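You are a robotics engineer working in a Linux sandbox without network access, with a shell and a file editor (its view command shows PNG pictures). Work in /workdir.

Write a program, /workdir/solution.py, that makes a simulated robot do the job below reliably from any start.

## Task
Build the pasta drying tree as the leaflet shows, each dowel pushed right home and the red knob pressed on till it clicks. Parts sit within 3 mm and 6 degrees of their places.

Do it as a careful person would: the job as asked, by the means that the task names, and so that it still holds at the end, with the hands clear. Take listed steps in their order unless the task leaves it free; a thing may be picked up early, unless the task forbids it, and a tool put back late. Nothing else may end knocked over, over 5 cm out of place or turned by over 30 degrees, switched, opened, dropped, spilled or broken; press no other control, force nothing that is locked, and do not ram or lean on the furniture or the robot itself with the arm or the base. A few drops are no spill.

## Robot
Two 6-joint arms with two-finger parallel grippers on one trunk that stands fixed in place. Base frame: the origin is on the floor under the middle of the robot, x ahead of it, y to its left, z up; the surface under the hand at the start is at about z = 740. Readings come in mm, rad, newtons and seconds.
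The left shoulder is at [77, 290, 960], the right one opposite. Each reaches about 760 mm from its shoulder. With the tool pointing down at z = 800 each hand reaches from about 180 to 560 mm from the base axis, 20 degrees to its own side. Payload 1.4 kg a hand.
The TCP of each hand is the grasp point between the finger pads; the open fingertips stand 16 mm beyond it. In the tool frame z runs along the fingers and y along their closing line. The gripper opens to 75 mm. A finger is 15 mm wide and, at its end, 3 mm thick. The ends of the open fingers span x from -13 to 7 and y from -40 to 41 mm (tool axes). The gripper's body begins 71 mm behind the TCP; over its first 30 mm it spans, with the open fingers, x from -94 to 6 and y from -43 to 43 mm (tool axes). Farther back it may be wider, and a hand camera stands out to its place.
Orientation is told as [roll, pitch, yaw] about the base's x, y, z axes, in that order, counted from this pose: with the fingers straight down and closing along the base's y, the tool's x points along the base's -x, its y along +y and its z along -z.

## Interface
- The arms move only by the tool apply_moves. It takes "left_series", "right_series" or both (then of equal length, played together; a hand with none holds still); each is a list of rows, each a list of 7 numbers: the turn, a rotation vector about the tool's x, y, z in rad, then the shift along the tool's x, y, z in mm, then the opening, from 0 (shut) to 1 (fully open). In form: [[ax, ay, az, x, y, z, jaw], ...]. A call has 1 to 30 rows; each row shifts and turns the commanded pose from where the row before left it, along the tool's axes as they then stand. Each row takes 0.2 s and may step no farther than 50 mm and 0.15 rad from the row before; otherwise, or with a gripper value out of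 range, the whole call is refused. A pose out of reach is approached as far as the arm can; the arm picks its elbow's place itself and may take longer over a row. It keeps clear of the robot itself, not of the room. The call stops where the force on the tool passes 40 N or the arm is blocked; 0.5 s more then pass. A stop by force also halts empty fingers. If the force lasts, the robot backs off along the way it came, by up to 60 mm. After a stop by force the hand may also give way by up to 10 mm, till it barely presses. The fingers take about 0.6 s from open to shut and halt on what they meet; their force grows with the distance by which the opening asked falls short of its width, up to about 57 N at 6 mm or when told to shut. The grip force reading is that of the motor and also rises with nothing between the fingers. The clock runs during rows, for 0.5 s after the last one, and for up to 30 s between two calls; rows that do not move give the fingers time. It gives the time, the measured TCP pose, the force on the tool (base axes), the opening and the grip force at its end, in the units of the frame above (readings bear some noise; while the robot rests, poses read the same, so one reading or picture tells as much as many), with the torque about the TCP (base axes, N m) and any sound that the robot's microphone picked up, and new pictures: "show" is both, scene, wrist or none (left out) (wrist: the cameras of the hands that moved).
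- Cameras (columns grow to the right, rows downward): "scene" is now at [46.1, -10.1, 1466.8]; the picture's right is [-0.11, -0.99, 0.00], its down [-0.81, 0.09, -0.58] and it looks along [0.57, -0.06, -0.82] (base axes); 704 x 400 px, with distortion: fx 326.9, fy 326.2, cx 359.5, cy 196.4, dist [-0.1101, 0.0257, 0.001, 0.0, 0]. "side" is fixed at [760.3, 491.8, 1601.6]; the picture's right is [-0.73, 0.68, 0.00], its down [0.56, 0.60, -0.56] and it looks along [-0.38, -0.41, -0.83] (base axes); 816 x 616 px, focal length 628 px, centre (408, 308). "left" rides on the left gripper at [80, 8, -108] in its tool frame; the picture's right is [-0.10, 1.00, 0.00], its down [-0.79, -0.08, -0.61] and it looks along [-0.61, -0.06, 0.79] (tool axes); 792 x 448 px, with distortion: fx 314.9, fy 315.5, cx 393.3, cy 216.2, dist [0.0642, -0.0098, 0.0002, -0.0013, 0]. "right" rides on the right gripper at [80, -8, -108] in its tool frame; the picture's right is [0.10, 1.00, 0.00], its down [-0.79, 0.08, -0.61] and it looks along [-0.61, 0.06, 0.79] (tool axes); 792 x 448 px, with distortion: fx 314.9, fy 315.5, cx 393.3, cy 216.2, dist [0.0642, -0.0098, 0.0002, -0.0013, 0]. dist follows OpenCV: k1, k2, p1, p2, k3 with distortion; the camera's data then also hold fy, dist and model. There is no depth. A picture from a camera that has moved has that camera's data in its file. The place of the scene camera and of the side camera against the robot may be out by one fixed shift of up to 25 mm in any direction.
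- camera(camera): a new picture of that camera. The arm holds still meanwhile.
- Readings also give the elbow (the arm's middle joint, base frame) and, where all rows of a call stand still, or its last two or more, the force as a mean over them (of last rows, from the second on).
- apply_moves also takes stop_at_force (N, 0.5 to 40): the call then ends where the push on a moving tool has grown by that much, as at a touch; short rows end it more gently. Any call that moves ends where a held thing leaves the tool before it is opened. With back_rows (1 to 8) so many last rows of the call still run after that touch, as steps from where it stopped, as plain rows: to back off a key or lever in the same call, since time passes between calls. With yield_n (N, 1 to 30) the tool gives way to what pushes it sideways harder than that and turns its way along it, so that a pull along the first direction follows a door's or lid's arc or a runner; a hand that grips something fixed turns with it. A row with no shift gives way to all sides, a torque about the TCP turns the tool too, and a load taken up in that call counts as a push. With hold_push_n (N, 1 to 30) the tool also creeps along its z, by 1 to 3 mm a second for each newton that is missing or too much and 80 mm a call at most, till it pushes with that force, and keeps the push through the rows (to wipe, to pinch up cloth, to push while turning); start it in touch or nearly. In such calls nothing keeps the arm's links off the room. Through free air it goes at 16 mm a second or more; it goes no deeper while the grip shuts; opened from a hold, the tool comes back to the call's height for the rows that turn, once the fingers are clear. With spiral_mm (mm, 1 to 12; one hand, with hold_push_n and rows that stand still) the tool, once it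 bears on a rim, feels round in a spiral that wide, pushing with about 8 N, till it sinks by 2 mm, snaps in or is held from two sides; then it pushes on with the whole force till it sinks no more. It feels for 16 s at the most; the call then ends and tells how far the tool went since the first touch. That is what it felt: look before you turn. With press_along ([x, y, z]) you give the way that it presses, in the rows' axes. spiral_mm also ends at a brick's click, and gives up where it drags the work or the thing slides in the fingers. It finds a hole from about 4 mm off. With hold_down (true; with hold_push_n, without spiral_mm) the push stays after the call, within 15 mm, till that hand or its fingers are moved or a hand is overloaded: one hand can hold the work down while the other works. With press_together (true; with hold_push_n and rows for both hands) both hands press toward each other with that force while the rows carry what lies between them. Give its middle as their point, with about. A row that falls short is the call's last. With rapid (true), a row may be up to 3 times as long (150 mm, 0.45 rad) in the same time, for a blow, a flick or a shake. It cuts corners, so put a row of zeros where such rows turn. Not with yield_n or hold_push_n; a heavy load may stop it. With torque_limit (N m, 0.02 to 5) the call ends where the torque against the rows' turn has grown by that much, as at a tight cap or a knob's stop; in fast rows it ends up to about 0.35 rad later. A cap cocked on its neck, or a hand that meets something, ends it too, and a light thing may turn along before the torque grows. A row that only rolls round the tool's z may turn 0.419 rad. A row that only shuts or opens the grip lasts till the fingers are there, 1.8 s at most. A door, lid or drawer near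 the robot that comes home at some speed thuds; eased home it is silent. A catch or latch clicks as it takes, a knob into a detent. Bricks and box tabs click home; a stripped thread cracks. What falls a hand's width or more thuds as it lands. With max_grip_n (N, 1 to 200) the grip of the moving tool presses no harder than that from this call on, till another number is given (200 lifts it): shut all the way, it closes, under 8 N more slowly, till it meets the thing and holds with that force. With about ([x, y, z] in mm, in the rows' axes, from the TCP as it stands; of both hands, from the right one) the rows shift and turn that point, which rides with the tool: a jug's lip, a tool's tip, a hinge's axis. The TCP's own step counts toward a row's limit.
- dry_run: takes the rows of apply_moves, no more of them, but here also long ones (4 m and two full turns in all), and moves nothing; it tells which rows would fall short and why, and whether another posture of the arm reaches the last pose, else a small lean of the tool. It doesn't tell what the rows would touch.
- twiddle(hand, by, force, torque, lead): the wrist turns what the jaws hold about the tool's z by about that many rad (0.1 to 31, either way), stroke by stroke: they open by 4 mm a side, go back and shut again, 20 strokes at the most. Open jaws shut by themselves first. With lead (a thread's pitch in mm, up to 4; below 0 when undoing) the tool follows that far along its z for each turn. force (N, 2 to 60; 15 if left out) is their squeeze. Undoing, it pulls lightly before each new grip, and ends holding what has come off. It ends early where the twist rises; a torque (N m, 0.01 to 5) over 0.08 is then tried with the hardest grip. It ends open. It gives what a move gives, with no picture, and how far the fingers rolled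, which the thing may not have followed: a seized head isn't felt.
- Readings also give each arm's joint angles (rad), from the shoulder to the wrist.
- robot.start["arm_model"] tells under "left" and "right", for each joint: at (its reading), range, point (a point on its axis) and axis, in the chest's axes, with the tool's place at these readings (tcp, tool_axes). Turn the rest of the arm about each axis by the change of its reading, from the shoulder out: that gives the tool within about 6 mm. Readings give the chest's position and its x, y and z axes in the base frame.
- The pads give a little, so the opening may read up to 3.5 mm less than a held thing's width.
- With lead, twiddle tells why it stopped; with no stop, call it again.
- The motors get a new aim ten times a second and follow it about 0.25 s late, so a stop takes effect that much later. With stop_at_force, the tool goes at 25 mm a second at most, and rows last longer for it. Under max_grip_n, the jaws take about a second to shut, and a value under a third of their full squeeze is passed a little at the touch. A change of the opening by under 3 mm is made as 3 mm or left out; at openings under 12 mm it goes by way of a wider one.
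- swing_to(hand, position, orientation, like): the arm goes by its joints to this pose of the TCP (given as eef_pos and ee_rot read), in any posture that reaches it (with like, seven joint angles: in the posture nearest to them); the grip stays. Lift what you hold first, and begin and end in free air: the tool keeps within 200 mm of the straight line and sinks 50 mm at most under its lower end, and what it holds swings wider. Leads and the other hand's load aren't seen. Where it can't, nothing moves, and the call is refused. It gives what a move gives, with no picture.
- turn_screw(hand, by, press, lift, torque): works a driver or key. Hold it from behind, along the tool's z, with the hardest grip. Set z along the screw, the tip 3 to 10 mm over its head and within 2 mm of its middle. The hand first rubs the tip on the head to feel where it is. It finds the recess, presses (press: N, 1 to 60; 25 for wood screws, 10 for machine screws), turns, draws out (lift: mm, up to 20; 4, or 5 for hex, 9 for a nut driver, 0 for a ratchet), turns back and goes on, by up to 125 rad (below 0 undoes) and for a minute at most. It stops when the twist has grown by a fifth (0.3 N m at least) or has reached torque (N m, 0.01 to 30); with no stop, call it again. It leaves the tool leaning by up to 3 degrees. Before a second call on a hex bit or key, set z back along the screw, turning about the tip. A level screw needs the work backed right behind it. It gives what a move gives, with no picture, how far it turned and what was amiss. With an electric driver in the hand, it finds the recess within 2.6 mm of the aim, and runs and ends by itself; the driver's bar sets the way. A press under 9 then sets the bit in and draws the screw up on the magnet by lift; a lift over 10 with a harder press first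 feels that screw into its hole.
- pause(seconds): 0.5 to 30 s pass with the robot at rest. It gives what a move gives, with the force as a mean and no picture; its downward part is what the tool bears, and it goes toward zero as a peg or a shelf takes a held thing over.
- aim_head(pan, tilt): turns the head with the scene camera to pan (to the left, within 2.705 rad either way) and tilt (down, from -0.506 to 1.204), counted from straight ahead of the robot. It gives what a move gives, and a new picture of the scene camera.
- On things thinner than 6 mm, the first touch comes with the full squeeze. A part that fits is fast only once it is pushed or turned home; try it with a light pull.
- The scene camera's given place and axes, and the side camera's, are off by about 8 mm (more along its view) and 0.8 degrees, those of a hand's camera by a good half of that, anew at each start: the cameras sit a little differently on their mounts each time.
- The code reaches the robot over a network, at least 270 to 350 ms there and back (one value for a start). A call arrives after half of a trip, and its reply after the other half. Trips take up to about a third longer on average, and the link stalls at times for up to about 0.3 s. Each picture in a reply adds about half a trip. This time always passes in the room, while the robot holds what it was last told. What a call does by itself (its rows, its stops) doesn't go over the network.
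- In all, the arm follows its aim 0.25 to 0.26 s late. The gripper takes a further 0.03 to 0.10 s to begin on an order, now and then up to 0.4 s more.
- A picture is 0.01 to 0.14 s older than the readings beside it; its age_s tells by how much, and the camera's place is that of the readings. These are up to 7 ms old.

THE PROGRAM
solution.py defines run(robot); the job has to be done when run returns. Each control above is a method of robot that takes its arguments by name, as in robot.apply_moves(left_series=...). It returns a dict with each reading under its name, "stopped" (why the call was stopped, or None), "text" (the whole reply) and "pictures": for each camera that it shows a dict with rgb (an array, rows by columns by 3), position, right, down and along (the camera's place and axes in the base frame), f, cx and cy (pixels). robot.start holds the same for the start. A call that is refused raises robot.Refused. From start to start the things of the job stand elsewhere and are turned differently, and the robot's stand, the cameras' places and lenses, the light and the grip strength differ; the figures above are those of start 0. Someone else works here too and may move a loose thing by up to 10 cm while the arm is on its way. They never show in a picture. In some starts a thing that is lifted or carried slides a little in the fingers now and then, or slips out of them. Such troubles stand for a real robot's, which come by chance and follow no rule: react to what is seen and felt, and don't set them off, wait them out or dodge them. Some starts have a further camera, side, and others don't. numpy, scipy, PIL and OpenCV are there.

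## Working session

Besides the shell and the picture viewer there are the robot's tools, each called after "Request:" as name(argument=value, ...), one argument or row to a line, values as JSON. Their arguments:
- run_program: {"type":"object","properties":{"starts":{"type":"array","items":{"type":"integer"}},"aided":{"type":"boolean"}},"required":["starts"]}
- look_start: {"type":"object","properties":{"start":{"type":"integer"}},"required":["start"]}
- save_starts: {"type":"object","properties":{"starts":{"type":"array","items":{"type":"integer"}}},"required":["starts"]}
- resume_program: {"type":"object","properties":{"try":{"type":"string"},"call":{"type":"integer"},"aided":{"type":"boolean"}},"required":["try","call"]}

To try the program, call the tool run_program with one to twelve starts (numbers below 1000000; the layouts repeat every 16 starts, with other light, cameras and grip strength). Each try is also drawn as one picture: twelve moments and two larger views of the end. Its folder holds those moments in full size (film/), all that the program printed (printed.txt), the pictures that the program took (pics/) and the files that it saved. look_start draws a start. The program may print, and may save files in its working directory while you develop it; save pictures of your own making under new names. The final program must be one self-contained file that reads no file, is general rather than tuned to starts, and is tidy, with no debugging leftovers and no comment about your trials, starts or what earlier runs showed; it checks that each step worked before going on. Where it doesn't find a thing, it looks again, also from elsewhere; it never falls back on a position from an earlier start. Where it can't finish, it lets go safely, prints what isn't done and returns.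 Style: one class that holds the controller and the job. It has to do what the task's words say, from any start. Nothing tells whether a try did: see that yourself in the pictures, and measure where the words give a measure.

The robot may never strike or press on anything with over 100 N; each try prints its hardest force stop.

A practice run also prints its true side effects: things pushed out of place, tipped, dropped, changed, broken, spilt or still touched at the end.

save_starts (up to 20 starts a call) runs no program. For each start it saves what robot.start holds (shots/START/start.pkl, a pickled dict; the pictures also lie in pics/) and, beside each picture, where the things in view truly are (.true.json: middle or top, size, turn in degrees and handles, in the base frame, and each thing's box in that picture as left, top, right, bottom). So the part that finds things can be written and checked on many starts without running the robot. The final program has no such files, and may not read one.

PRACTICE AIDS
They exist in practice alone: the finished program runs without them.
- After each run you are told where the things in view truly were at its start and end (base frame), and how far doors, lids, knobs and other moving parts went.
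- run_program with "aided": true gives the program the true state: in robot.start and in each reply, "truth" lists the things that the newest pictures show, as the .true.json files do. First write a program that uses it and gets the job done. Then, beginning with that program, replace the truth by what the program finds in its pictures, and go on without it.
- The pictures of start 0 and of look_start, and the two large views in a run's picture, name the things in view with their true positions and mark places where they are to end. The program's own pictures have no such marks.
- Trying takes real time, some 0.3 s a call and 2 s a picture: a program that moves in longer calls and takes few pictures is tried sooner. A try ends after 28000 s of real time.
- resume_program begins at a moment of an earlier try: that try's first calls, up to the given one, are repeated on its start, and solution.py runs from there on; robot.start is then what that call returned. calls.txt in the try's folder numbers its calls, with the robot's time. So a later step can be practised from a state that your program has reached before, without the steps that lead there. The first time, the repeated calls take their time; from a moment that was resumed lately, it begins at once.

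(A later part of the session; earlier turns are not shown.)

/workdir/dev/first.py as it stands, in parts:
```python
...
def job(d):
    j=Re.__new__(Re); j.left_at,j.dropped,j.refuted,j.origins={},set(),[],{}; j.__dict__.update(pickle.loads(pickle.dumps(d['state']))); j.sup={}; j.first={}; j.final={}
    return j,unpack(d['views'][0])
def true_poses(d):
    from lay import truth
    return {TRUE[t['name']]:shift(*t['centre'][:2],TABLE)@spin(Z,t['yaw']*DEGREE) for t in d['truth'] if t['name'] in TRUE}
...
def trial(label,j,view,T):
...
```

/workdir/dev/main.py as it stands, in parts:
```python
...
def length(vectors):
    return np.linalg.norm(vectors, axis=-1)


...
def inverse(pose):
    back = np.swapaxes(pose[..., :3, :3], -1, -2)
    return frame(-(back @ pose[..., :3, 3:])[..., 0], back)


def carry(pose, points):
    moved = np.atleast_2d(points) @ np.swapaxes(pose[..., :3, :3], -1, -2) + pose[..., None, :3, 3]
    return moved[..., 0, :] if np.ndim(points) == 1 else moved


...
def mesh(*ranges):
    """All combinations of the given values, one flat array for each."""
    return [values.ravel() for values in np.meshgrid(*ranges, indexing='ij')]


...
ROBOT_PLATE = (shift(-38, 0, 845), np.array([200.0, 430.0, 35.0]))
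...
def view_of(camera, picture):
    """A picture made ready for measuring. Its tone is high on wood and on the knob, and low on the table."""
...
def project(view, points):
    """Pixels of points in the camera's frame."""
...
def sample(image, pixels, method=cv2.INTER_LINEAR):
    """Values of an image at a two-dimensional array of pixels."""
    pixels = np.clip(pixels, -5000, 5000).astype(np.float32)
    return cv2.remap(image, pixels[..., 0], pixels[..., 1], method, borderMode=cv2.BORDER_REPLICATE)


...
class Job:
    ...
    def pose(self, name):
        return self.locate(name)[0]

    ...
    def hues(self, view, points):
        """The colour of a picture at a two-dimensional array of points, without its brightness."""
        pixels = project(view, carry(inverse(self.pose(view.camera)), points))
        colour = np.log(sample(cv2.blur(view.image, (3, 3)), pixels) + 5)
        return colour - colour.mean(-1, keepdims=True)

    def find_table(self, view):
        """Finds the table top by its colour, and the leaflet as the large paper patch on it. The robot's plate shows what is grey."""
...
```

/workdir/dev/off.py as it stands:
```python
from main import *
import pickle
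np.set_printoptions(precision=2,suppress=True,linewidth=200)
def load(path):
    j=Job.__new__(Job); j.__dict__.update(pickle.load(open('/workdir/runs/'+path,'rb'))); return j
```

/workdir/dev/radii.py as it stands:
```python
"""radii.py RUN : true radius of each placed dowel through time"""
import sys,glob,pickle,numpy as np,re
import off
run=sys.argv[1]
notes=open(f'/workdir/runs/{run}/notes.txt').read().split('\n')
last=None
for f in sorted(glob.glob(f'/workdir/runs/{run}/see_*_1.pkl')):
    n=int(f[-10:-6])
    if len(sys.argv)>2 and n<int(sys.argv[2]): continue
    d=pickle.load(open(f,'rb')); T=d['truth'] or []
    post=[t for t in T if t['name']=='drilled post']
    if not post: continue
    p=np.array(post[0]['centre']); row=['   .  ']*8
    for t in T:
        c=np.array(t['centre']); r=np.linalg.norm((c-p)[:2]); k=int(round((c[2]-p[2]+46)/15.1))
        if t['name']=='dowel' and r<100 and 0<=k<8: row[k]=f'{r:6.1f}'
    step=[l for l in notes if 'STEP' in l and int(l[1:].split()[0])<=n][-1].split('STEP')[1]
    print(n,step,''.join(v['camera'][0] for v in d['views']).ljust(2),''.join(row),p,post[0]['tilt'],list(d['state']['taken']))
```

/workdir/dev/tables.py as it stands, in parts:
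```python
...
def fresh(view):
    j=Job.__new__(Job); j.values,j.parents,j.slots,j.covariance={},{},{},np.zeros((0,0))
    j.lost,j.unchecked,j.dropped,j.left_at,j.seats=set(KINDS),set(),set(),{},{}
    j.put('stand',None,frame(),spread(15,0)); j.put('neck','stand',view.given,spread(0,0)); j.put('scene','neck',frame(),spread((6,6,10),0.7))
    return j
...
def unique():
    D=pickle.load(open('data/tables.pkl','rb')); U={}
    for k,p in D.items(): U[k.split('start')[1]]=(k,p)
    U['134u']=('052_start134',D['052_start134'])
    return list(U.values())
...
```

```bash
cd /workdir/dev; export OMP_NUM_THREADS=1; cp solution_v9.py ../solution.py; grep -v '\] see \|refit' ../runs/056_start126/notes.txt | cut -c1-200; python3 radii.py 056_start126 | tail -5; sed -n 50,120p first.py
```

```text
[659 0s] STEP dowel 8
[659 0s] CHECKPOINT dowel 8
[664 1193s] GRIP drilled right p60 [  4.   0. 160.] cost 0.4
[673 1213s] miss right hand [-0.5  0.3  0.5] [ 0.3 -0.1  0.1]
[674 1214s] gap 39.5
[677 1220s] GRIP dowel 1 left p50@139 cost 8.5
[685 1234s] miss left hand [1.5 0.3 1.1] [-0.   0.4 -0.1]
[686 1235s] gap 8.4
[694 1250s] miss dowel 1 [ 1.5  1.5 61.5] [ 0.1  0.1 -1. ]
[697 1255s] miss dowel 1 [4.5 2.4 0.3] [ 0.2 -0.8 -0.8]
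[700 1259s] miss dowel 1 [-0.   0.3 -0.6] [-0.1 -0.2  0.1]
[700 1259s] miss dowel 1 [ 0.7  0.3 35.4] [-0.1 -0.2  0.1]
[702 1265s] lean right 5 felt -4 err 0.06 left 5 felt -3 err 0.04
[704 1265s] miss dowel 1 [-0.1  0.4 23.8] [-0.5 -0.1 -0.1]
[704 1265s] true r 107.7 tilt 3 post [412.0, -56.0, 954.0] 0
[709 1275s] miss dowel 1 [-0.3  0.3 24.1] [-0.7 -0.   0.1]
[709 1275s] true r 107.5 tilt 3 post [412.0, -56.0, 954.0] 0
[709 1275s] GRIP dowel 1 left p50@139 cost 3.2
[715 1287s] miss left hand [-0.2 -0.2 -0.9] [ 0.1 -0.1  0.1]
[716 1288s] gap 9.1
[718 1288s] miss dowel 1 [-0.3  0.2 23.6] [-0.8 -0.3  0.5]
[719 1293s] lean right 8 felt -8 err 0.11 left 8 felt -13 err 0.12
[721 1293s] miss dowel 1 [-0.1  0.7 23.6] [1.2 0.1 1.6]
[721 1293s] true r 106.7 tilt 2 post [412.0, -57.0, 954.0] 0
[722 1297s] lean right 11 felt -13 err 0.15 left 11 felt -16 err 0.16
[724 1297s] miss dowel 1 [-0.   0.6 23.5] [1.1 0.3 1.1]
[724 1297s] true r 106.0 tilt 3 post [413.0, -57.0, 954.0] 0
[725 1304s] lean right 14 felt -14 err 0.20 left 14 felt -18 err 0.19
[727 1304s] miss dowel 1 [-0.3  0.4 22.7] [ 0.5  0.3 -0.2]
[727 1304s] true r 105.5 tilt 4 post [413.0, -57.0, 954.0] 0
[728 1308s] lean right 17 felt -18 err 0.24 left 17 felt -20 err 0.21
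[730 1308s] miss dowel 1 [-0.7  0.5 19.9] [-0.4  0.  -0.8]
[730 1308s] true r 103.2 tilt 5 post [413.0, -57.0, 954.0] 0
[731 1312s] lean right 20 felt -20 err 0.29 left 20 felt -19 err 0.23
[733 1312s] miss dowel 1 [-0.6  0.3 11.8] [-0.9 -0.5 -0.8]
[733 1312s] true r 94.9 tilt 5 post [413.0, -57.0, 954.0] 0
[734 1316s] lean right 20 felt -19 err 0.28 left 20 felt -20 err 0.24
[736 1316s] miss dowel 1 [-0.4  0.1  4. ] [-1.  -0.5 -0.5]
[736 1316s] true r 87.9 tilt 4 post [413.0, -57.0, 954.0] 0
[737 1320s] lean right 20 felt -19 err 0.29 left 20 felt -21 err 0.24
[739 1320s] miss dowel 1 [-0.5  0.2  2. ] [-0.9 -0.2 -0.2]
[739 1320s] true r 84.9 tilt 4 post [413.0, -56.0, 954.0] 0
[740 1325s] lean right 23 felt -23 err 0.33 left 23 felt -22 err 0.27
[742 1325s] miss dowel 1 [-0.4  0.3  0.8] [-0.4 -0.3 -0.2]
[742 1325s] true r 84.0 tilt 4 post [413.0, -56.0, 954.0] 0
[743 1329s] lean right 29 felt -28 err 0.41 left 29 felt -29 err 0.33
[748 1337s] miss dowel 1 [-0.4  0.2  0.2] [ 0.1 -0.4  0.1]
[748 1337s] true r 84.2 tilt 4 post [413.0, -56.0, 954.0] 0
[748 1337s] DONE dowel 8 True 357s real 35s cpu 353MB
[748 1337s] STEP the knob
[748 1337s] CHECKPOINT the knob
[755 1350s] GRIP knob right p35 [-3.  0. 26.] cost 0.2
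[762 1366s] miss right hand [ 1.1  0.1 -0.6] [-0.1  0.1 -0.2]
[763 1367s] gap 29.6
[770 1383s] miss knob [ 0.   1.  42.9] [-0.1  0.7  0.7]
[773 1386s] miss knob [ 1.1  1.1 -3.8] [-0.1  0.8  0.7]
[776 1390s] miss knob [ 0.6  0.4 -0.3] [-0.   0.8  0.5]
[776 1390s] miss knob [ 0.6  0.4 17.7] [-0.   0.8  0.5]
[778 1395s] lean right 5 felt -2 err 0.03
[780 1395s] miss knob [-2.   0.2  2.3] [-0.1  1.4  0.2]
[780 1395s] true [ 0. -1. 96.] z[1031.0, 1069.0] yaw42.0 tilt1
[781 1400s] TEXT ['heard: snap']
[781 1400s] lean right 18 felt -1 err 0.05
[783 1400s] miss knob [-1.4 -0.   0.9] [-0.6  0.2 -0.1]
[783 1400s] true [ 1.  0. 95.] z[1030.0, 1067.0] yaw42.0 tilt1
[788 1407s] miss knob [-0.4  0.   0.8] [ 0.1 -0.3  0.1]
[788 1407s] true [ 0.  0. 96.] z[1030.0, 1067.0] yaw42.0 tilt0
[788 1407s] DONE the knob True 85s real 42s cpu 353MB
[788 1407s] STEP clearing the left hand
[788 1407s] CHECKPOINT clearing the left hand
[789 1415s] DONE clearing the left hand True 3s real 42s cpu 353MB
[789 1415s] STEP clearing the right hand
[789 1415s] CHECKPOINT clearing the right hand
[790 1420s] DONE clearing the right hand True 3s real 42s cpu 353MB
773  the knob lr   83.5  84.4  84.7  84.6  83.9  84.0  83.5  83.2 [412. -56. 953.] 0 ['right']
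776  the knob lr   83.5  84.4  84.7  84.6  83.9  84.0  83.5  83.2 [412. -56. 953.] 0 ['right']
780  the knob lr   83.5  84.4  84.7  84.6  84.7  84.0  83.5  83.2 [411. -56. 954.] 0 ['right']
783  the knob lr   84.4  84.4  84.7  84.6  83.4  84.2  84.4  84.2 [413. -56. 954.] 1 ['right']
788  clearing the left hand lr   84.9  84.4  83.9  83.7  83.4  84.4  84.4  84.4 [412. -57. 953.] 0 []
                q=carry(inverse(pit),p); shade*=np.where((length(q[:,:2])<(5.5 if pit is not MORTISE else 10))&(np.abs(q[:,2])<1),0.25,1)
        col=view.wood*np.array([0.95,0.42,0.5]) if name=='knob' else view.wood
        rgb=col*shade[:,None]**np.array([1,1.12,1.35])
        hit=((t<tp)&(t<depth[sl].ravel())).reshape(u[sl].shape); depth[sl][hit]=t.reshape(hit.shape)[hit]; paint.append((sl,hit,rgb.reshape(*hit.shape,3)[hit]))
    out*=1-shadow[...,None]
    for sl,hit,rgb in paint: out[sl][hit]=rgb
    im=cv2.resize(out,(W,H),interpolation=cv2.INTER_AREA); m=cv2.resize(np.isfinite(depth).astype(np.float32),(W,H),interpolation=cv2.INTER_AREA)
    soft=cv2.GaussianBlur(im+rng.normal(0,2.5,im.shape).astype(np.float32),(0,0),rng.uniform(0.8,1.2)); m=cv2.dilate((m>0).astype(np.uint8),np.ones((7,7)))[...,None]
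    return np.clip(np.where(m,soft,im),0,255)
def cleared(j,view,T):
    eye=j.pose('scene'); tone=np.zeros(view.tone.shape)
    for n,P in T.items(): blank(view,eye,tone,KINDS[n],P)
    near=cv2.dilate(np.isnan(tone).astype(np.uint8),np.ones((21,21))); r,g,b=np.moveaxis(np.log(view.image+5),-1,0)
    warm=(r-b>0.2)&(near>0); top=warm&(r-g<0.4); view.wood=np.percentile(view.image[top],70,axis=0)
    mask=cv2.dilate(warm.astype(np.uint8),np.ones((9,9)))
    return cv2.inpaint(np.clip(view.image,0,255).astype(np.uint8),mask,6,cv2.INPAINT_TELEA).astype(np.float32)
def scatter(j,d,rng,gap=14):
    lay={}; R=[t for t in d['truth'] if t['name']=='dowel']; c=np.mean([t['centre'] for t in R],0)
    fixed=shift(*c[:2],TABLE)@spin(Z,R[0]['yaw']*DEGREE); x0=max(200,c[0]-170)
    for n in FIVE:
        for _ in range(2000):
            P=shift(rng.uniform(x0,x0+380),rng.uniform(-480,260),TABLE)@spin(Z,rng.uniform(0,7))
            if lay and rng.random()<0.5: P[:2,3]=lay[rng.choice(list(lay))][:2,3]+rng.normal(0,110,2)
            b=place_balls(P,KINDS[n].balls)
            if j.clearance(b,{**lay,**j.layout()})>gap and gap_to_box(b,fixed,np.array([100,160,60]))>gap and (b[:,0]-b[:,3]).min()>x0-25 and np.abs(b[:,1]+80).max()<470 and b[:,0].max()<x0+520: break
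        lay[n]=P
    return lay
def verdict(j,T):
    bad=[]
    for n,P in T.items():
        if n in j.lost: bad.append(n+' lost'); continue
        e=length((carry(j.pose(n),KINDS[n].middle)-carry(P,KINDS[n].middle))[:2])
        if e>38 or not stands(j.pose(n))==stands(P) or n in BARS and abs(wrapped(heading(j.pose(n)[:3,0])-heading(P[:3,0]),np.pi))>0.15: bad.append(f'{n} off {e:.0f}')
    return bad+['dowels lost']*(len(j.lost&set(DOWELS))>1)
def synth(k,D):
    rng=np.random.default_rng(k); key=sorted(D)[k%len(D)]; d=D[key]; j,view=job(d); base=cleared(j,view,true_poses(d)); T=scatter(j,d,rng)
    view.image=render(view,j.pose('scene')@twist(rng.normal(0,1,6)*(3,3,5,.005,.005,.005)),T,base,rng).astype(np.float32)
    red,_,blue=np.moveaxis(np.log(view.image+15),-1,0); view.tone=red-blue+0.5*np.minimum(blue,4.3)
    return key,j,view,T
def trial(label,j,view,T):
    t=time.time(); j.log=[]
    def verbose(options):
        for opt in options:
            for o in opt[:-1]:
                n,r,P=o; at=[m for m in T if length((P-T[m])[:2,3])<30]; j.log.append(f"{n}@{at[0] if at else '-'}={r:.2f}")
    j.verbose=verbose; j.pick_out(view); bad=verdict(j,T); bad+=['\n      '+' '.join(j.log)]*bool(bad or os.environ.get('V'))
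    if os.environ.get('V') and len(bad)==1: print(label,bad[0][6:]); return
    print('BAD' if bad else 'ok ',label,' '.join(f'{n}={100*j.sup.get(n,-1):.0f}' for n in FIVE),f'{time.time()-t:.0f}s',*bad,flush=True)
if __name__=='__main__':
    if sys.argv[1]=='collect': collect(); sys.exit()
    D=pickle.load(open('data/first.pkl','rb'))
    if sys.argv[1]=='real':
        for key,d in list(D.items())[int(sys.argv[2])::2]: trial(key,*job(d),true_poses(d))
    if sys.argv[1]=='synth':
        for k in range(*map(int,sys.argv[2:5])):
            key,j,view,T=synth(k,D); trial(f'{k} {key}',j,view,T)
    if sys.argv[1]=='show':
        ims=[]
        for k in sys.argv[2:]:
            key,j,view,T=(k,*job(D[k]),true_poses(D[k])) if k in D else synth(int(k),D)
            trial(k,j,view,T); j.final={n:x for n,x in j.final.items() if n not in j.lost}; ims.append(draw(j,[view],3)[0][330:1110,420:1820])
        show(ims,2 if len(ims)>1 else 1)
```

```bash
cd /workdir/dev; cat src/55*; sed -n 60,170p src/40*; cat tables.py
```

```text
    # ------------------------------------------------------------------------------------------ finding things

    def hues(self, view, points):
        """The colour of a picture at a two-dimensional array of points, without its brightness."""
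        pixels = project(view, carry(inverse(self.pose(view.camera)), points))
        colour = np.log(sample(cv2.blur(view.image, (3, 3)), pixels) + 5)
        return colour - colour.mean(-1, keepdims=True)

    def find_table(self, view):
        """Finds the table top by its colour, and the leaflet as the large paper patch on it. The robot's plate shows what is grey."""
        x, y = np.meshgrid(np.arange(100, 1100, 10.0), np.arange(-900, 900, 10.0), indexing='ij')
        cells = np.stack([x, y, np.full(x.shape, TABLE)], -1)
        plate = carry(ROBOT_PLATE[0], np.column_stack(mesh(np.linspace(0.65, 0.9, 6), np.linspace(-0.35, 0.35, 31), [1])) * ROBOT_PLATE[1])
        hue = self.hues(view, cells) - np.median(self.hues(view, plate[None])[0], 0)
        usual = np.median(hue[(x > 300) & (x < 600) & (y > -400) & (y < 200)], 0)
        points = carry(inverse(self.pose('scene')), cells.reshape(-1, 3))
        shown = visible(view, points, [(PLATE_SOLIDS, inverse(self.pose('scene')) @ ROBOT_PLATE[0], 0.0)]).reshape(x.shape)
        alike = length(hue - usual) < max(0.06, 0.5 * length(usual))
        self.table = ConvexHull(cells[patches(alike & shown, 0.04)][:, :2]).equations
        paper = ~alike & (hue[..., 0] - hue[..., 2] < 0.4) & (np.abs(hue[..., 1]) < 0.06)
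        patch = cells[patches(paper & (self.inside_table(cells) > 0) & (x > 400))]
        if len(patch) > 60:
            facings = spin(Z, np.arange(-45, 46, 2) * DEGREE)
            depths, sides, _ = np.moveaxis(carry(inverse(facings), patch), -1, 0)
            fronts = np.percentile(depths, 2, axis=1)
            best = np.argmax((depths < fronts[:, None] + 15).sum(1))
            ends = np.percentile(sides[best, depths[best] < fronts[best] + 25], (1, 99))
            self.spot('leaflet', facings[best] @ shift(fronts[best] - 3, ends.mean(), TABLE), view)

    def inside_table(self, points):
        """How far points lie inside the table's edge."""
        return -(points[..., :2] @ self.table[:, :2].T + self.table[:, 2]).max(-1)

    def on_table(self, points):
        """Whether points may lie on the table, whose near edge the robot's plate hides from the head."""
        return np.maximum(self.inside_table(points), self.inside_table(points + 50 * X)) > -15

    def search(self, view, tone, thing, way, fallen=False):
        """Tries a thing in one stance all over the table, a fallen one also on the bars: gives poses and scores, the best first."""
        eye, middle = self.pose(view.camera), carry(way.pose, thing.middle)
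        x, y = np.meshgrid(np.arange(100, 1000, thing.pitch), np.arange(-850, 850, thing.pitch))
        cells = np.stack([x, y, np.full(x.shape, TABLE)], -1)
        for name in [name for name in BARS if fallen and name in self.things()]:
            apart = np.abs(carry(inverse(self.pose(name)), cells))
            cells[np.all(apart[..., :2] < KINDS[name].boxes[0][1][:2], -1), 2] = TABLE + BAR_HEIGHT
        points = carry(inverse(eye), cells + middle[2] * Z)
        pixels = project(view, points)
        red, green, blue = np.moveaxis(np.log(sample(cv2.blur(view.image, (3, 3)), pixels) + 5), -1, 0)
        likely = red - green > 0.55 if thing is KNOB else red - blue > 0.2
        leaflet = [blocker for name, blocker in self.blockers(view.camera).items() if name == 'leaflet']
        shown = visible(view, points.reshape(-1, 3), leaflet).reshape(likely.shape)
        free = np.isfinite(sample(tone, pixels)) | (cells[..., 2] > TABLE)
        tall = middle[2] > BAR_HEIGHT
        if tall:
            free |= self.clearance(np.pad(cells, ((0, 0), (0, 0), (0, 1)))[..., None, :] + (0, 0, 10, 0), self.layout()) > 15
        spots = cells[likely & shown & free & self.on_table(cells)]
        rate = partial(ridge if thing is DOWEL else relief, view, tone) if fallen or tall else partial(contrast, tone)
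        turned = spin(Z, way.turns) @ shift(*-middle[:2]) @ way.pose
        found = [scan(view, eye, rate, thing, turned, spots[first:first + 500]) for first in range(0, len(spots), 500)]
        poses, scores = (np.concatenate(part) for part in zip((frame()[None], [-1]), *found))
        order = np.argsort(-scores)
        return poses[order], scores[order]

    def has_fallen(self, name):
        return name in self.left_at and (name in self.dropped or name in self.seats)

    def touches(self, name, pose):
        return self.clearance(place_balls(pose, KINDS[name].balls), self.layout(name)) < 6

    def imagine(self, name, pose, view):
        """Tries a part near this pose on a copy of the filter: gives how well it fits a picture, from 0 to 2, and where."""
        guess = copy(self)
        for field in ('values', 'parents', 'slots', 'covariance', 'lost', 'unchecked'):
            setattr(guess, field, copy(getattr(self, field)))
        guess.lost.update(other for other in self.loose()
                          if other == LOOKALIKES.get(name) and length((self.pose(other) - pose)[:3, 3]) < 20)
        guess.spot(name, pose, view)
        sights = guess.sights([view], [name])
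        guess.fit(sights)
        eye, middle = self.pose(view.camera), carry(pose, KINDS[name].middle)
        ray = eye[:3, :3] @ carry(inverse(guess.pose(view.camera)) @ guess.pose(name), KINDS[name].middle)
        moved = np.clip(eye[:3, 3] + ray * (middle[2] - eye[2, 3]) / ray[2] - middle, -60, 60)
        return guess.merit(sights) + guess.judge(sights).get(name, 0), frame(moved) @ pose

    def places(self, view, tone, name):
        """Where a picture may show a lost part, in the ways in which it may rest: ratings and poses."""
        thing, found, fallen = KINDS[name], [], self.has_fallen(name)
        for way in STANCES[name][:1 if 'rack' in self.lost else None]:
            poses, scores = self.search(view, tone, thing, way, fallen)
            middles = carry(poses, thing.middle)
            if fallen:
                scores -= (length(poses[:, :3, 3] - self.left_at[name]) / 1000) ** 2
            for _ in range(1 if fallen or way is not STANCES[name][0] else 4):
                best, score = np.argmax(scores), scores.max()
                pose = poses[best]
                if self.parents.get('cross') == name:
                    turn = heading(pose[:3, 0]) - heading(self.pose(name)[:3, 0])
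                    pose = pose @ spin(Z, wrapped(turn, np.pi / 2) - turn)
                if score > (0.5 if name == 'knob' and not fallen else 0.3) and (not way.propped or self.touches(name, pose)):
                    for fit, place in (self.imagine(name, each, view) for each in pose @ way.alike):
                        found.append((2 * score + fit - 0.3 * self.refutations(name, place), place))
                scores[length(middles - middles[best]) < 35] = -1
            if not fallen and any(rating > 2.6 for rating, _ in found):
                break
        return found

    def refutations(self, name, pose):
        """How often a close look has shown that a part does not lie like this."""
        return sum(length(pose[:3, 2] - bad[:3, 2]) < 0.5 and length(carry(pose - bad, KINDS[name].middle)) < 60
                   for other, bad in self.refuted if other == name)

    def assign(self, view, names):
        """Enters lost parts that look alike at the places that suit them best, taken together."""
        tone, choices = self.unexplained(view), []
        if 'rack' not in self.lost:
            blank(view, self.pose(view.camera), tone, RACK, self.pose('rack'))
        options = [[(name, *place) for place in self.places(view, tone, name)] + [None] for name in names]
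        for choice in ([entry for entry in choice if entry] for choice in product(*options)):
            balls = [place_balls(pose, KINDS[name].balls) for name, _, pose in choice]
            if len(balls) < 2 or gap_to_balls(*balls) > -12:
                choices.append((sum(rating - 1.2 for _, rating, _ in choice), choice))
        for name, _, pose in max(choices, key=lambda choice: choice[0])[1]:
            self.spot(name, pose, view)

    def spot(self, name, pose, view):
        """Enters a thing at a pose from a picture, so that it shares that camera's error. A fallen one may lean on another."""
        thing, eye = KINDS[name], self.pose(view.camera)
        doubt = level_spread(pose, 8, (20, 20, 12 if name in POSTS and stands(pose) else 3))
        ray = unit(carry(inverse(pose), eye[:3, 3]) - thing.middle)
        doubt[:3, :3] += np.outer(ray, ray) * 300 ** 2
        self.put(name, view.camera, inverse(eye) @ pose, doubt)
        self.hang(name, None)
        self.lost.discard(name)
        self.unchecked.add(name)
        if name in DOWELS and not self.racked(pose):
            self.rest(name, self.draped(name), 8)
        else:
            leans = (self.has_fallen(name) or name in POSTS and not stands(pose)) and self.touches(name, pose)
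            self.rest(name, self.pose(name), (3 if name in DOWELS else 15) if leans else 0.2)

    def rest(self, name, pose, doubt):
        """Tells the filter that a thing lies as high and as level as at this pose."""
        self.pin(name, None, pose, level_spread(pose, (1e3, 1e3, doubt), (doubt / 2, doubt / 2, 1e3)))

    def draped(self, name):
        """The pose in which a dowel would come to rest on what lies beneath it."""
        pose, heights = self.pose(name), TABLE + np.arange(70, 4, -1)
        turns = spin(unit(np.cross(Z, pose[:3, 2])), np.arcsin(pose[2, 2]) + np.arange(-24, 25) * DEGREE)
        poses = shift(*carry(pose, DOWEL.middle)[:2], heights)[:, None] @ turns @ frame(axes=pose[:3, :3]) @ frame(-DOWEL.middle)
        balls = place_balls(poses, np.array([(0, 0, z, 4.9) for z in np.arange(2, DOWEL_LENGTH, 4)]))
        beneath = {other: shift(z=-NOTCHES * (other == 'rack')) @ place for other, place in self.layout(name).items()
                   if place[2, 3] < TABLE + 80 and other not in POSTS}
        gaps = [(balls[..., 2] - balls[..., 3]).min(-1) - TABLE, *gaps_to_things(balls, beneath)]
        falls = np.cumprod(np.min(gaps, 0) > 0, 0).sum(0)
        return poses[falls.max() - 1, round(np.flatnonzero(falls == falls.max()).mean())]

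    def bed(self, name):
        """Tells the filter what a fallen part lies on: the table, unless it was seen to lie on something else."""
        pose = self.pose(name)
        height = carry(pose, KINDS[name].fine.points)[:, 2].min() - TABLE
        if name in DOWELS and not self.racked(pose):
            pose = self.draped(name)
            self.rest(name, pose, 0.3 if carry(pose, DOWEL.middle)[2] < TABLE + 5.5 else 3)
        elif height < 10 and name not in DOWELS:
            self.loosen(name, spread(abs(height), 0))
            self.rest(name, shift(z=-height) @ pose, 0.3)

    def jog(self, name, shift_doubt, turn_doubt):
        """Allows for a thing's having slid on the table."""
        self.loosen(name, level_spread(self.pose(name), (shift_doubt, shift_doubt, 0), (0, 0, turn_doubt)))

    def refit(self, name, views):
        """Looks for a held part that may have slid between the pads, from several first guesses. Gives its support."""
        sights, values, covariance, fits = self.sights(views, [name]), self.values, self.covariance, []
        if not sights:
            return 1.0
        lengthwise = spread(np.where(KINDS[name].boxes[0][1] > 40, 6, 0.3), 0.3)
        turns = [0] if name == 'knob' else np.arange(-18, 19, 6) * DEGREE
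        for turn, slack in [(0, 0)] + [(turn, 1) for turn in turns]:
            self.values, self.covariance = {**values, name: spin(Y, turn) @ values[name]}, covariance.copy()
            turned = adjoint(inverse(self.values[name]))
            for doubt in (turned @ spread((6, 0.5, 6), (1, 4, 1)) @ turned.T, lengthwise) if slack else [0]:
                self.loosen(name, doubt)
                self.fit(sights)
            merit, support = self.merit(sights), self.judge(sights).get(name, 1)
            fits.append((merit + 0.3 * support - 0.08 * slack, support, self.values, self.covariance))
            if not slack and min(merit, support) > 0.75:
                break
        _, support, *best = max(fits, key=lambda fit: fit[0])
        self.values, self.covariance = best if support > FOUND else (values, covariance)
        return support

    def rattle(self):
        """Allows for the joined parts' having moved within the play of their joints."""
        for name, join in self.placed.items():
            self.loosen(name if self.parents[name] == join.base else join.base, join.wobble ** 2 * spread(0.8, (0.5, 0.5, 1.2)))
            self.pin(name, join.base, self.seats[name], spread(0.35, (0.9, 0.9, 3.0)))

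    def loose(self):
        return [name for name in self.parts() if self.parents[name] is None]

    def strays(self):
        """The parts that may have gone elsewhere: the loose ones, and those that fell over their seats."""
        return [name for name in self.parts() if self.parents[name] is None or name in self.dropped and self.on_seat(name)]

    def missing(self):
        return [name for name in self.lost if KINDS[name].tracked]

    def on_seat(self, name):
        """Whether a part was last known on its seat, but not yet found to be home."""
        return name in self.seats and name not in self.placed and self.parents[name] in KINDS

    def unexplained(self, view):
        """A picture's tone, blanked where it shows things that are accounted for."""
        tone = view.tone.copy()
        for name in KINDS:
            if name in self.parts() or self.on_seat(name) and self.parents[name] in self.parts():
                blank(view, self.pose(view.camera), tone, KINDS[name], self.pose(name))
        return tone

    def pick_out(self, view):
        """Looks in one picture for all the parts that are lost. While the tree is lost, its parts would pass for others."""
        missing = ['foot'] if 'foot' in self.lost and self.parents.get('cross') == 'foot' else self.missing()
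        for group in (BARS, POSTS, ['knob']):
            self.assign(view, [name for name in group if name in missing])
        if 'foot' not in self.lost:
            self.pick_out_dowels(view, [name for name in DOWELS if name in missing])
        for name in [name for name in KINDS if name in missing and name not in self.lost]:
            self.doubt(self.see([view], [name]), [name])
            self.jog(name, 1.5, 0.5)
        if 'rack' in self.lost and not self.lost.intersection(DOWELS):
            poses = np.array([self.origins.get(name, self.pose(name)) for name in DOWELS])
            self.spot('rack', shift(*carry(poses, DOWEL.middle).mean(0)[:2], TABLE) @ spin(Z, heading(poses[0, :3, 2])), view)

    def racked(self, pose):
        """Whether a dowel at this pose lies across both rails of its rest. They all do at the first look."""
        if 'rack' in self.lost:
            return True
        pose = inverse(self.pose('rack')) @ pose
        return abs(pose[0, 2]) > 0.99 and np.all(np.abs(carry(pose, DOWEL.middle)[:2]) < (30, 160))

    def pick_out_dowels(self, view, names):
        """Enters these lost dowels as far as a picture shows them, on their rest or wherever they have fallen."""
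        if not names:
            return
        later = 'rack' not in self.lost
        poses, scores = self.search(view, self.unexplained(view), DOWEL, ON_RACK, later)
        poses = poses[scores > (0.35 if later else 0.45)]
        for name in names:
            if len(poses):
                self.spot(name, poses[0], view)
                apart = np.abs(carry(inverse(poses[0]), carry(poses, DOWEL.middle)) - DOWEL.middle)
                poses = poses[(apart[:, 1] > (12 if later else 25)) | (apart[:, 2] > 150)]

    def doubt(self, seen, names):
        """Gives up those of the named things that were not where they should have shown."""
        self.lost.update(self.unseen(names, seen))

    picks = np.flatnonzero(np.where(model.smooth, first ^ second, first | second))
    points = model.points[picks] + model.sunk[picks, None] * unit(sight[picks])
    picks = picks[visible(view, carry(pose, points), [(model.solids, pose, -0.05), *blockers])]
    return picks, (first ^ second)[picks]


def trace(view, model, pose, picks):
    """Where edge samples lie in the picture, their outward normals, and how they move with the shape's pose."""
    points = carry(pose, model.points[picks])
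    pixels = project(view, points)
    by_shift = np.stack([project(view, points + 0.01 * axis) - pixels for axis in (X, Y, Z)], -1) * 100
    along = unit(np.einsum('nij,nj->ni', by_shift, model.tangents[picks] @ pose[:3, :3].T))
    outward = np.einsum('nij,nj->ni', by_shift, (model.first[picks] + model.second[picks]) @ pose[:3, :3].T)
    normals = np.c_[-along[:, 1], along[:, 0]]
    normals *= np.where(np.sum(outward * normals, 1) < 0, -1, 1)[:, None]
    return Box(pixels=pixels, normals=normals, scale=view.focal[0] / points[:, 2],
               slopes=np.concatenate([by_shift, np.cross(points[:, None], by_shift)], -1))


def edges_near(view, line, reach):
    """For each sample the three strongest edges within reach.

    Gives their offsets along its normal and, from 0 to 1, how clear they are and how much like wood on their inner side.
    """
    steps = np.arange(-reach - 2, reach + 2.01, 0.5)
    across = line.pixels[:, None] + steps[:, None] * line.normals[:, None]
    along = (line.normals[:, ::-1] * (1, -1))[:, None]
    profile = sum(sample(view.image, across + side * along, cv2.INTER_CUBIC) for side in (-1.5, 0, 1.5)).clip(0) / 3
    slope = length(profile[:, 4:-2] - profile[:, 2:-4])
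    before, middle, after = slope[:, :-2], slope[:, 1:-1], slope[:, 2:]
    peaks = np.where((middle > before) & (middle >= after), middle, 0)
    places = steps[4:-4] + 0.25 * (before - after) / np.minimum(before - 2 * middle + after, -1e-6)
    warmth = np.log((profile[:, :-8, 0] + 5) / (profile[:, :-8, 2] + 5))
    peaks, places, warmth = (np.take_along_axis(values, np.argsort(-peaks, 1)[:, :3], 1) for values in (peaks, places, warmth))
    strength = peaks * np.clip(110 / (profile.mean((1, 2)) + 25), 0.9, 2.2)[:, None]
    trust = np.clip(strength / 14 - 0.15, 0, 1) * (0.7 + 0.3 * strength / (strength[:, :1] + 1e-6))
    return places, trust, np.clip(0.3 + 3.5 * warmth, 0.3, 1)


def contrast(tone, inner, outer):
    """From -1 to 1: how much more like wood the inner pixels are than the outer ones; 0 where the tone is blanked."""
    return np.nan_to_num(np.tanh((sample(tone, inner) - sample(tone, outer)) / 0.4))


def relief(view, tone, inner, outer):
    """Like contrast, but for wood that lies on wood: where the outer pixels are blanked, any change of shade counts."""
    inside, outside = (np.log(sample(view.image, pixels) + 15) for pixels in (inner, outer))
    shade = np.tanh(length(inside - outside) / 0.4) * np.sign(inside[..., 0] - inside[..., 2] - 0.2)
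    return np.where(np.isnan(sample(tone, outer)), 0.5 * shade, contrast(tone, inner, outer))


def ridge(view, tone, inner, outer):
    """Like contrast, but for a thin rod: how much brighter wood at the inner pixels is than what lies on both sides."""
    middle, *sides = (np.log(sample(view.image, pixels) + 15) for pixels in (inner, outer, 2 * inner - outer))
    height = np.tanh((middle[..., 0] - np.maximum(*sides)[..., 0]).clip(0) / 0.25) * (middle[..., 0] - middle[..., 2] > 0.15)
    return np.where(np.isnan(sample(tone, inner)), 0.1 * height, 1.3 * height - 0.3)


def scan(view, eye, rate, thing, stances, spots):
    """Tries a thing in every stance on every spot; gives each spot's best pose and how its silhouette is rated."""
    back, model, scores = inverse(eye), thing.rough, []
    gap = min(7.0, thing.boxes[0][1].min() + 1.5)
    for stance in stances:
        points = carry(stance, model.points) + spots[:, None]
        tangents, first, second = (v @ stance[:3, :3].T for v in (model.tangents, model.first, model.second))
        sight = eye[:3, 3] - points
        rim = (np.sum(sight * first, -1) > 0) ^ (np.sum(sight * second, -1) > 0)
        used = rim.any(0)
        outward = unit(np.cross(tangents[used], sight[:, used]))
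        outward *= gap * np.sign(np.sum(outward * (first + second)[used], -1, keepdims=True))
        inner, outer = (project(view, carry(back, points[:, used] + side * outward)) for side in (-0.7, 1))
        scores.append(np.sum(rate(inner, outer) * rim[:, used], 1) / rim.sum(1))
    return frame(spots) @ stances[np.argmax(scores, 0)], np.max(scores, 0)


def patches(mask, share=1.0):
    """The largest patch of a mask, and those that have at least this share of its size."""
    labels = cv2.connectedComponents(cv2.morphologyEx(mask.astype(np.uint8), cv2.MORPH_OPEN, np.ones((3, 3))))[1]
    sizes = np.bincount(labels[labels > 0], minlength=1)
    return (sizes >= max(share * sizes.max(), 1))[labels]


def blank(view, eye, tone, thing, pose):
    """Blanks the part of a tone picture that a thing covers."""
    cover = np.zeros(tone.shape, np.uint8)
    for centre, half in thing.boxes:
        corners = carry(inverse(eye) @ pose @ centre, slab(-1, 1, -1, 1, -1, 1) * half)
        cv2.fillConvexPoly(cover, cv2.convexHull(project(view, corners).clip(-5000, 5000).round().astype(np.int32)), 1)
    tone[cover > 0] = np.nan


def darkness(view, thing, pose, blockers=()):
    """How dark the picture is where a thing at this pose (in the camera's frame) has its holes, summed over them."""
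    total = 0.0
    for pit in thing.pits:
        mouth = pose @ pit
        facing = -unit(mouth[:3, 3]) @ mouth[:3, 2]
        points = carry(mouth, np.array([(0, 0, 0.2), (16, 0, 0.2), (-16, 0, 0.2)]))
        if facing > 0.2 and visible(view, points[:1], blockers)[0]:
            hole, *beside = np.log(sample(view.image, project(view, points)[None])[0, :, 0] + 10)
            total += np.clip(np.mean(beside) - hole, 0, 1.5) - 0.25
    return total


"""tables.py collect | show A B : the table finder on all first pictures"""
from replay import *
import json,os
def pic(path):
    p=json.load(open(path+'.json')); p['rgb']=cv2.imread(path+'.png')[...,::-1]; return p
def collect():
    D=pickle.load(open('data/tables.pkl','rb')) if os.path.exists('data/tables.pkl') else {}
    for r in sorted(glob.glob('/workdir/runs/*')):
        key=os.path.basename(r)
        if key in D: continue
        for f in sorted(glob.glob(r+'/pics/0[01]?_scene.json'))[1:2]:
            if not os.path.exists(f[:-5]+'.png'): continue
            p=pic(f[:-5])
            if abs(p['right'][0])<0.02 and abs(p['along'][2]+0.841)<0.02: D[key]=p
    pickle.dump(D,open('data/tables.pkl','wb')); return D
def fresh(view):
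    j=Job.__new__(Job); j.values,j.parents,j.slots,j.covariance={},{},{},np.zeros((0,0))
    j.lost,j.unchecked,j.dropped,j.left_at,j.seats=set(KINDS),set(),set(),{},{}
    j.put('stand',None,frame(),spread(15,0)); j.put('neck','stand',view.given,spread(0,0)); j.put('scene','neck',frame(),spread((6,6,10),0.7))
    return j
def paint(j,v,key):
    im=np.clip(v.image,0,255).astype(np.uint8).copy(); back=inverse(j.pose('scene'))
    x,y=mesh(np.arange(100,1100,6.),np.arange(-900,900,6.)); c=np.c_[x,y,0*x+TABLE]; c=c[np.abs(j.inside_table(c))<3]
    for p in project(v,carry(back,c)): cv2.circle(im,tuple(int(a) for a in p),1,(255,255,0),-1)
    if 'leaflet' not in j.lost:
        for p in project(v,carry(back@j.pose('leaflet'),LEAFLET.fine.points)): cv2.circle(im,tuple(int(a) for a in p),2,(255,0,255),-1)
    cv2.putText(im,key,(5,390),0,0.9,(0,255,0),2); return im
def unique():
    D=pickle.load(open('data/tables.pkl','rb')); U={}
    for k,p in D.items(): U[k.split('start')[1]]=(k,p)
    U['134u']=('052_start134',D['052_start134'])
    return list(U.values())
if __name__=='__main__':
    if sys.argv[1]=='collect': D=collect(); print(len(D),len(unique()))
    else:
        ims=[]; U=unique()
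        for k,p in (U[int(sys.argv[2]):int(sys.argv[3])] if sys.argv[1]=='show' else [u for u in U if u[0].split('start')[1] in sys.argv[2:]]):
            v=view_of('scene',p); j=fresh(v); j.find_table(v); ims.append(paint(j,v,k[9:]))
        show(ims,6 if len(ims)>12 else 3,1920)
```

```bash
cd /workdir/dev; export OMP_NUM_THREADS=1; python3 first.py collect; python3 tables.py collect; cat > casts.py <<'E'
from tables import *
rows=[]
for k,p in unique():
    v=view_of('scene',p); j=fresh(v)
    plate = carry(ROBOT_PLATE[0], np.column_stack(mesh(np.linspace(0.65, 0.9, 6), np.linspace(-0.35, 0.35, 31), [1])) * ROBOT_PLATE[1])
    h=np.median(j.hues(v,plate[None])[0],0); px=project(v,carry(inverse(j.pose('scene')),plate)); 
    rows.append((h[0]-h[2],h[1],np.median(sample(v.image,px[None])),k))
for r in sorted(rows): print(f'{r[0]:+.3f} {r[1]:+.3f} {r[2]:.0f} {r[3]}')
E
python3 casts.py | awk '{printf "%s | ", $0; if (NR%3==0) print ""}'
```

```text
67
43 38
-0.278 +0.003 59 052_start134 | -0.278 +0.003 59 053_start134 | -0.164 -0.013 60 050_start46 | 
-0.153 -0.004 52 049_start55 | -0.149 -0.014 60 050_start43 | -0.147 -0.004 45 049_start49 | 
-0.137 +0.005 56 050_start42 | -0.135 -0.007 52 049_start59 | -0.128 -0.009 48 053_start128 | 
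-0.115 -0.014 58 052_start130 | -0.114 -0.010 57 049_start54 | -0.099 +0.006 55 052_start125 | 
-0.099 +0.010 57 049_start52 | -0.094 -0.016 69 050_start41 | -0.092 -0.011 58 050_start51 | 
-0.091 +0.020 57 048_start58 | -0.087 -0.020 60 052_start129 | -0.080 -0.006 75 052_start133 | 
-0.076 -0.008 51 050_start35 | -0.066 -0.001 66 050_start32 | -0.060 +0.004 60 052_start132 | 
-0.058 -0.015 58 052_start124 | -0.054 -0.012 58 050_start38 | -0.048 -0.018 57 052_start135 | 
-0.046 -0.006 56 049_start47 | -0.046 -0.003 65 050_start33 | -0.045 -0.010 63 049_start28 | 
-0.040 -0.004 56 053_start126 | -0.031 +0.002 53 049_start53 | -0.028 +0.001 69 049_start62 | 
-0.026 -0.008 64 052_start127 | -0.023 +0.003 43 050_start37 | -0.011 -0.011 57 052_start131 | 
-0.010 +0.002 63 049_start50 | -0.002 +0.001 79 050_start40 | +0.000 +0.010 55 049_start82 | 
+0.033 -0.012 58 050_start39 | +0.050 -0.020 64 049_start48 | 
```

```bash
cd /workdir/dev; export OMP_NUM_THREADS=1 OPENBLAS_NUM_THREADS=1; cat > casttest.py <<'E'
from first import *
D=pickle.load(open('data/first.pkl','rb')); want=float(sys.argv[1])
seen=set()
for key,d in list(D.items())[::-1]:
    n=int(key.split('start')[1])%16
    if n in seen: continue
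    seen.add(n)
    j,view=job(d)
    plate = carry(ROBOT_PLATE[0], np.column_stack(mesh(np.linspace(0.65, 0.9, 6), np.linspace(-0.35, 0.35, 31), [1])) * ROBOT_PLATE[1])
    h=np.median(j.hues(view,plate[None])[0],0); s=(want-(h[0]-h[2]))/2*1.08
    view.image=np.clip(view.image*np.exp([s,0,-s]),0,255).astype(np.float32)
    red,_,blue=np.moveaxis(np.log(view.image+15),-1,0); view.tone=red-blue+0.5*np.minimum(blue,4.3)
    L=j.pose('leaflet') if 'leaflet' not in j.lost else None; j.lost.add('leaflet'); j.find_table(view)
    lf='noleaf' if 'leaflet' in j.lost else f"leaf {length((j.pose('leaflet')-L)[:2,3]):.0f}" if L is not None else 'leafnew'
    trial(f'{want} {key} {lf}',j,view,true_poses(d))
E
(timeout 560 python3 casttest.py -0.33 > /tmp/c1.txt 2>&1 &  timeout 560 python3 casttest.py 0.16 > /tmp/c2.txt 2>&1; wait); cut -c1-250 /tmp/c1.txt /tmp/c2.txt
```

```text
ok  -0.33 053_start134 leaf 27 foot=97 cross=93 drilled=87 plain=98 knob=95 8s
ok  -0.33 053_start128 leaf 1 foot=100 cross=100 drilled=65 plain=89 knob=91 8s
ok  -0.33 053_start126 leaf 6 foot=98 cross=89 drilled=70 plain=86 knob=83 9s
ok  -0.33 050_start51 leaf 8 foot=94 cross=69 drilled=71 plain=92 knob=96 8s
ok  -0.33 050_start43 leaf 4 foot=93 cross=84 drilled=92 plain=92 knob=74 8s
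ok  -0.33 050_start42 leaf 36 foot=100 cross=94 drilled=97 plain=97 knob=77 7s
BAD -0.33 050_start41 leaf 16 foot=91 cross=54 drilled=50 plain=96 knob=97 8s cross lost 
      
ok  -0.33 050_start40 leaf 43 foot=97 cross=100 drilled=69 plain=83 knob=100 6s
ok  -0.33 050_start39 leaf 15 foot=98 cross=100 drilled=98 plain=90 knob=95 7s
ok  -0.33 050_start37 leaf 3 foot=98 cross=93 drilled=75 plain=98 knob=91 6s
ok  -0.33 050_start33 leaf 38 foot=94 cross=86 drilled=83 plain=92 knob=95 6s
ok  -0.33 049_start82 leaf 5 foot=95 cross=87 drilled=92 plain=96 knob=100 5s
ok  -0.33 049_start52 leaf 10 foot=100 cross=96 drilled=86 plain=91 knob=95 8s
BAD -0.33 049_start47 leaf 7 foot=100 cross=98 drilled=98 plain=84 knob=-100 7s knob lost 
      
BAD -0.33 049_start28 leaf 22 foot=96 cross=14 drilled=67 plain=90 knob=86 6s cross lost 
      
ok  -0.33 042_start13 leaf 3 foot=100 cross=92 drilled=67 plain=99 knob=100 6s
ok  0.16 053_start134 leaf 27 foot=98 cross=90 drilled=89 plain=99 knob=96 13s
ok  0.16 053_start128 leaf 1 foot=97 cross=99 drilled=64 plain=89 knob=87 13s
ok  0.16 053_start126 leaf 1 foot=95 cross=87 drilled=95 plain=96 knob=79 13s
ok  0.16 050_start51 leaf 4 foot=94 cross=70 drilled=83 plain=94 knob=100 13s
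ok  0.16 050_start43 leaf 3 foot=93 cross=85 drilled=89 plain=88 knob=95 13s
ok  0.16 050_start42 leaf 34 foot=100 cross=84 drilled=97 plain=89 knob=90 14s
ok  0.16 050_start41 leaf 8 foot=93 cross=92 drilled=59 plain=96 knob=100 14s
ok  0.16 050_start40 leaf 43 foot=96 cross=100 drilled=68 plain=81 knob=95 11s
ok  0.16 050_start39 leaf 12 foot=98 cross=100 drilled=98 plain=92 knob=92 11s
ok  0.16 050_start37 leaf 3 foot=95 cross=93 drilled=74 plain=98 knob=91 10s
ok  0.16 050_start33 leaf 38 foot=94 cross=86 drilled=83 plain=88 knob=100 10s
ok  0.16 049_start82 leaf 5 foot=96 cross=87 drilled=92 plain=96 knob=100 10s
ok  0.16 049_start52 leaf 10 foot=100 cross=99 drilled=80 plain=97 knob=100 12s
BAD 0.16 049_start47 leaf 7 foot=100 cross=97 drilled=97 plain=83 knob=-100 9s knob lost 
      
ok  0.16 049_start28 leaf 22 foot=96 cross=99 drilled=64 plain=66 knob=90 10s
ok  0.16 042_start13 leaf 4 foot=100 cross=85 drilled=67 plain=96 knob=100 10s
```

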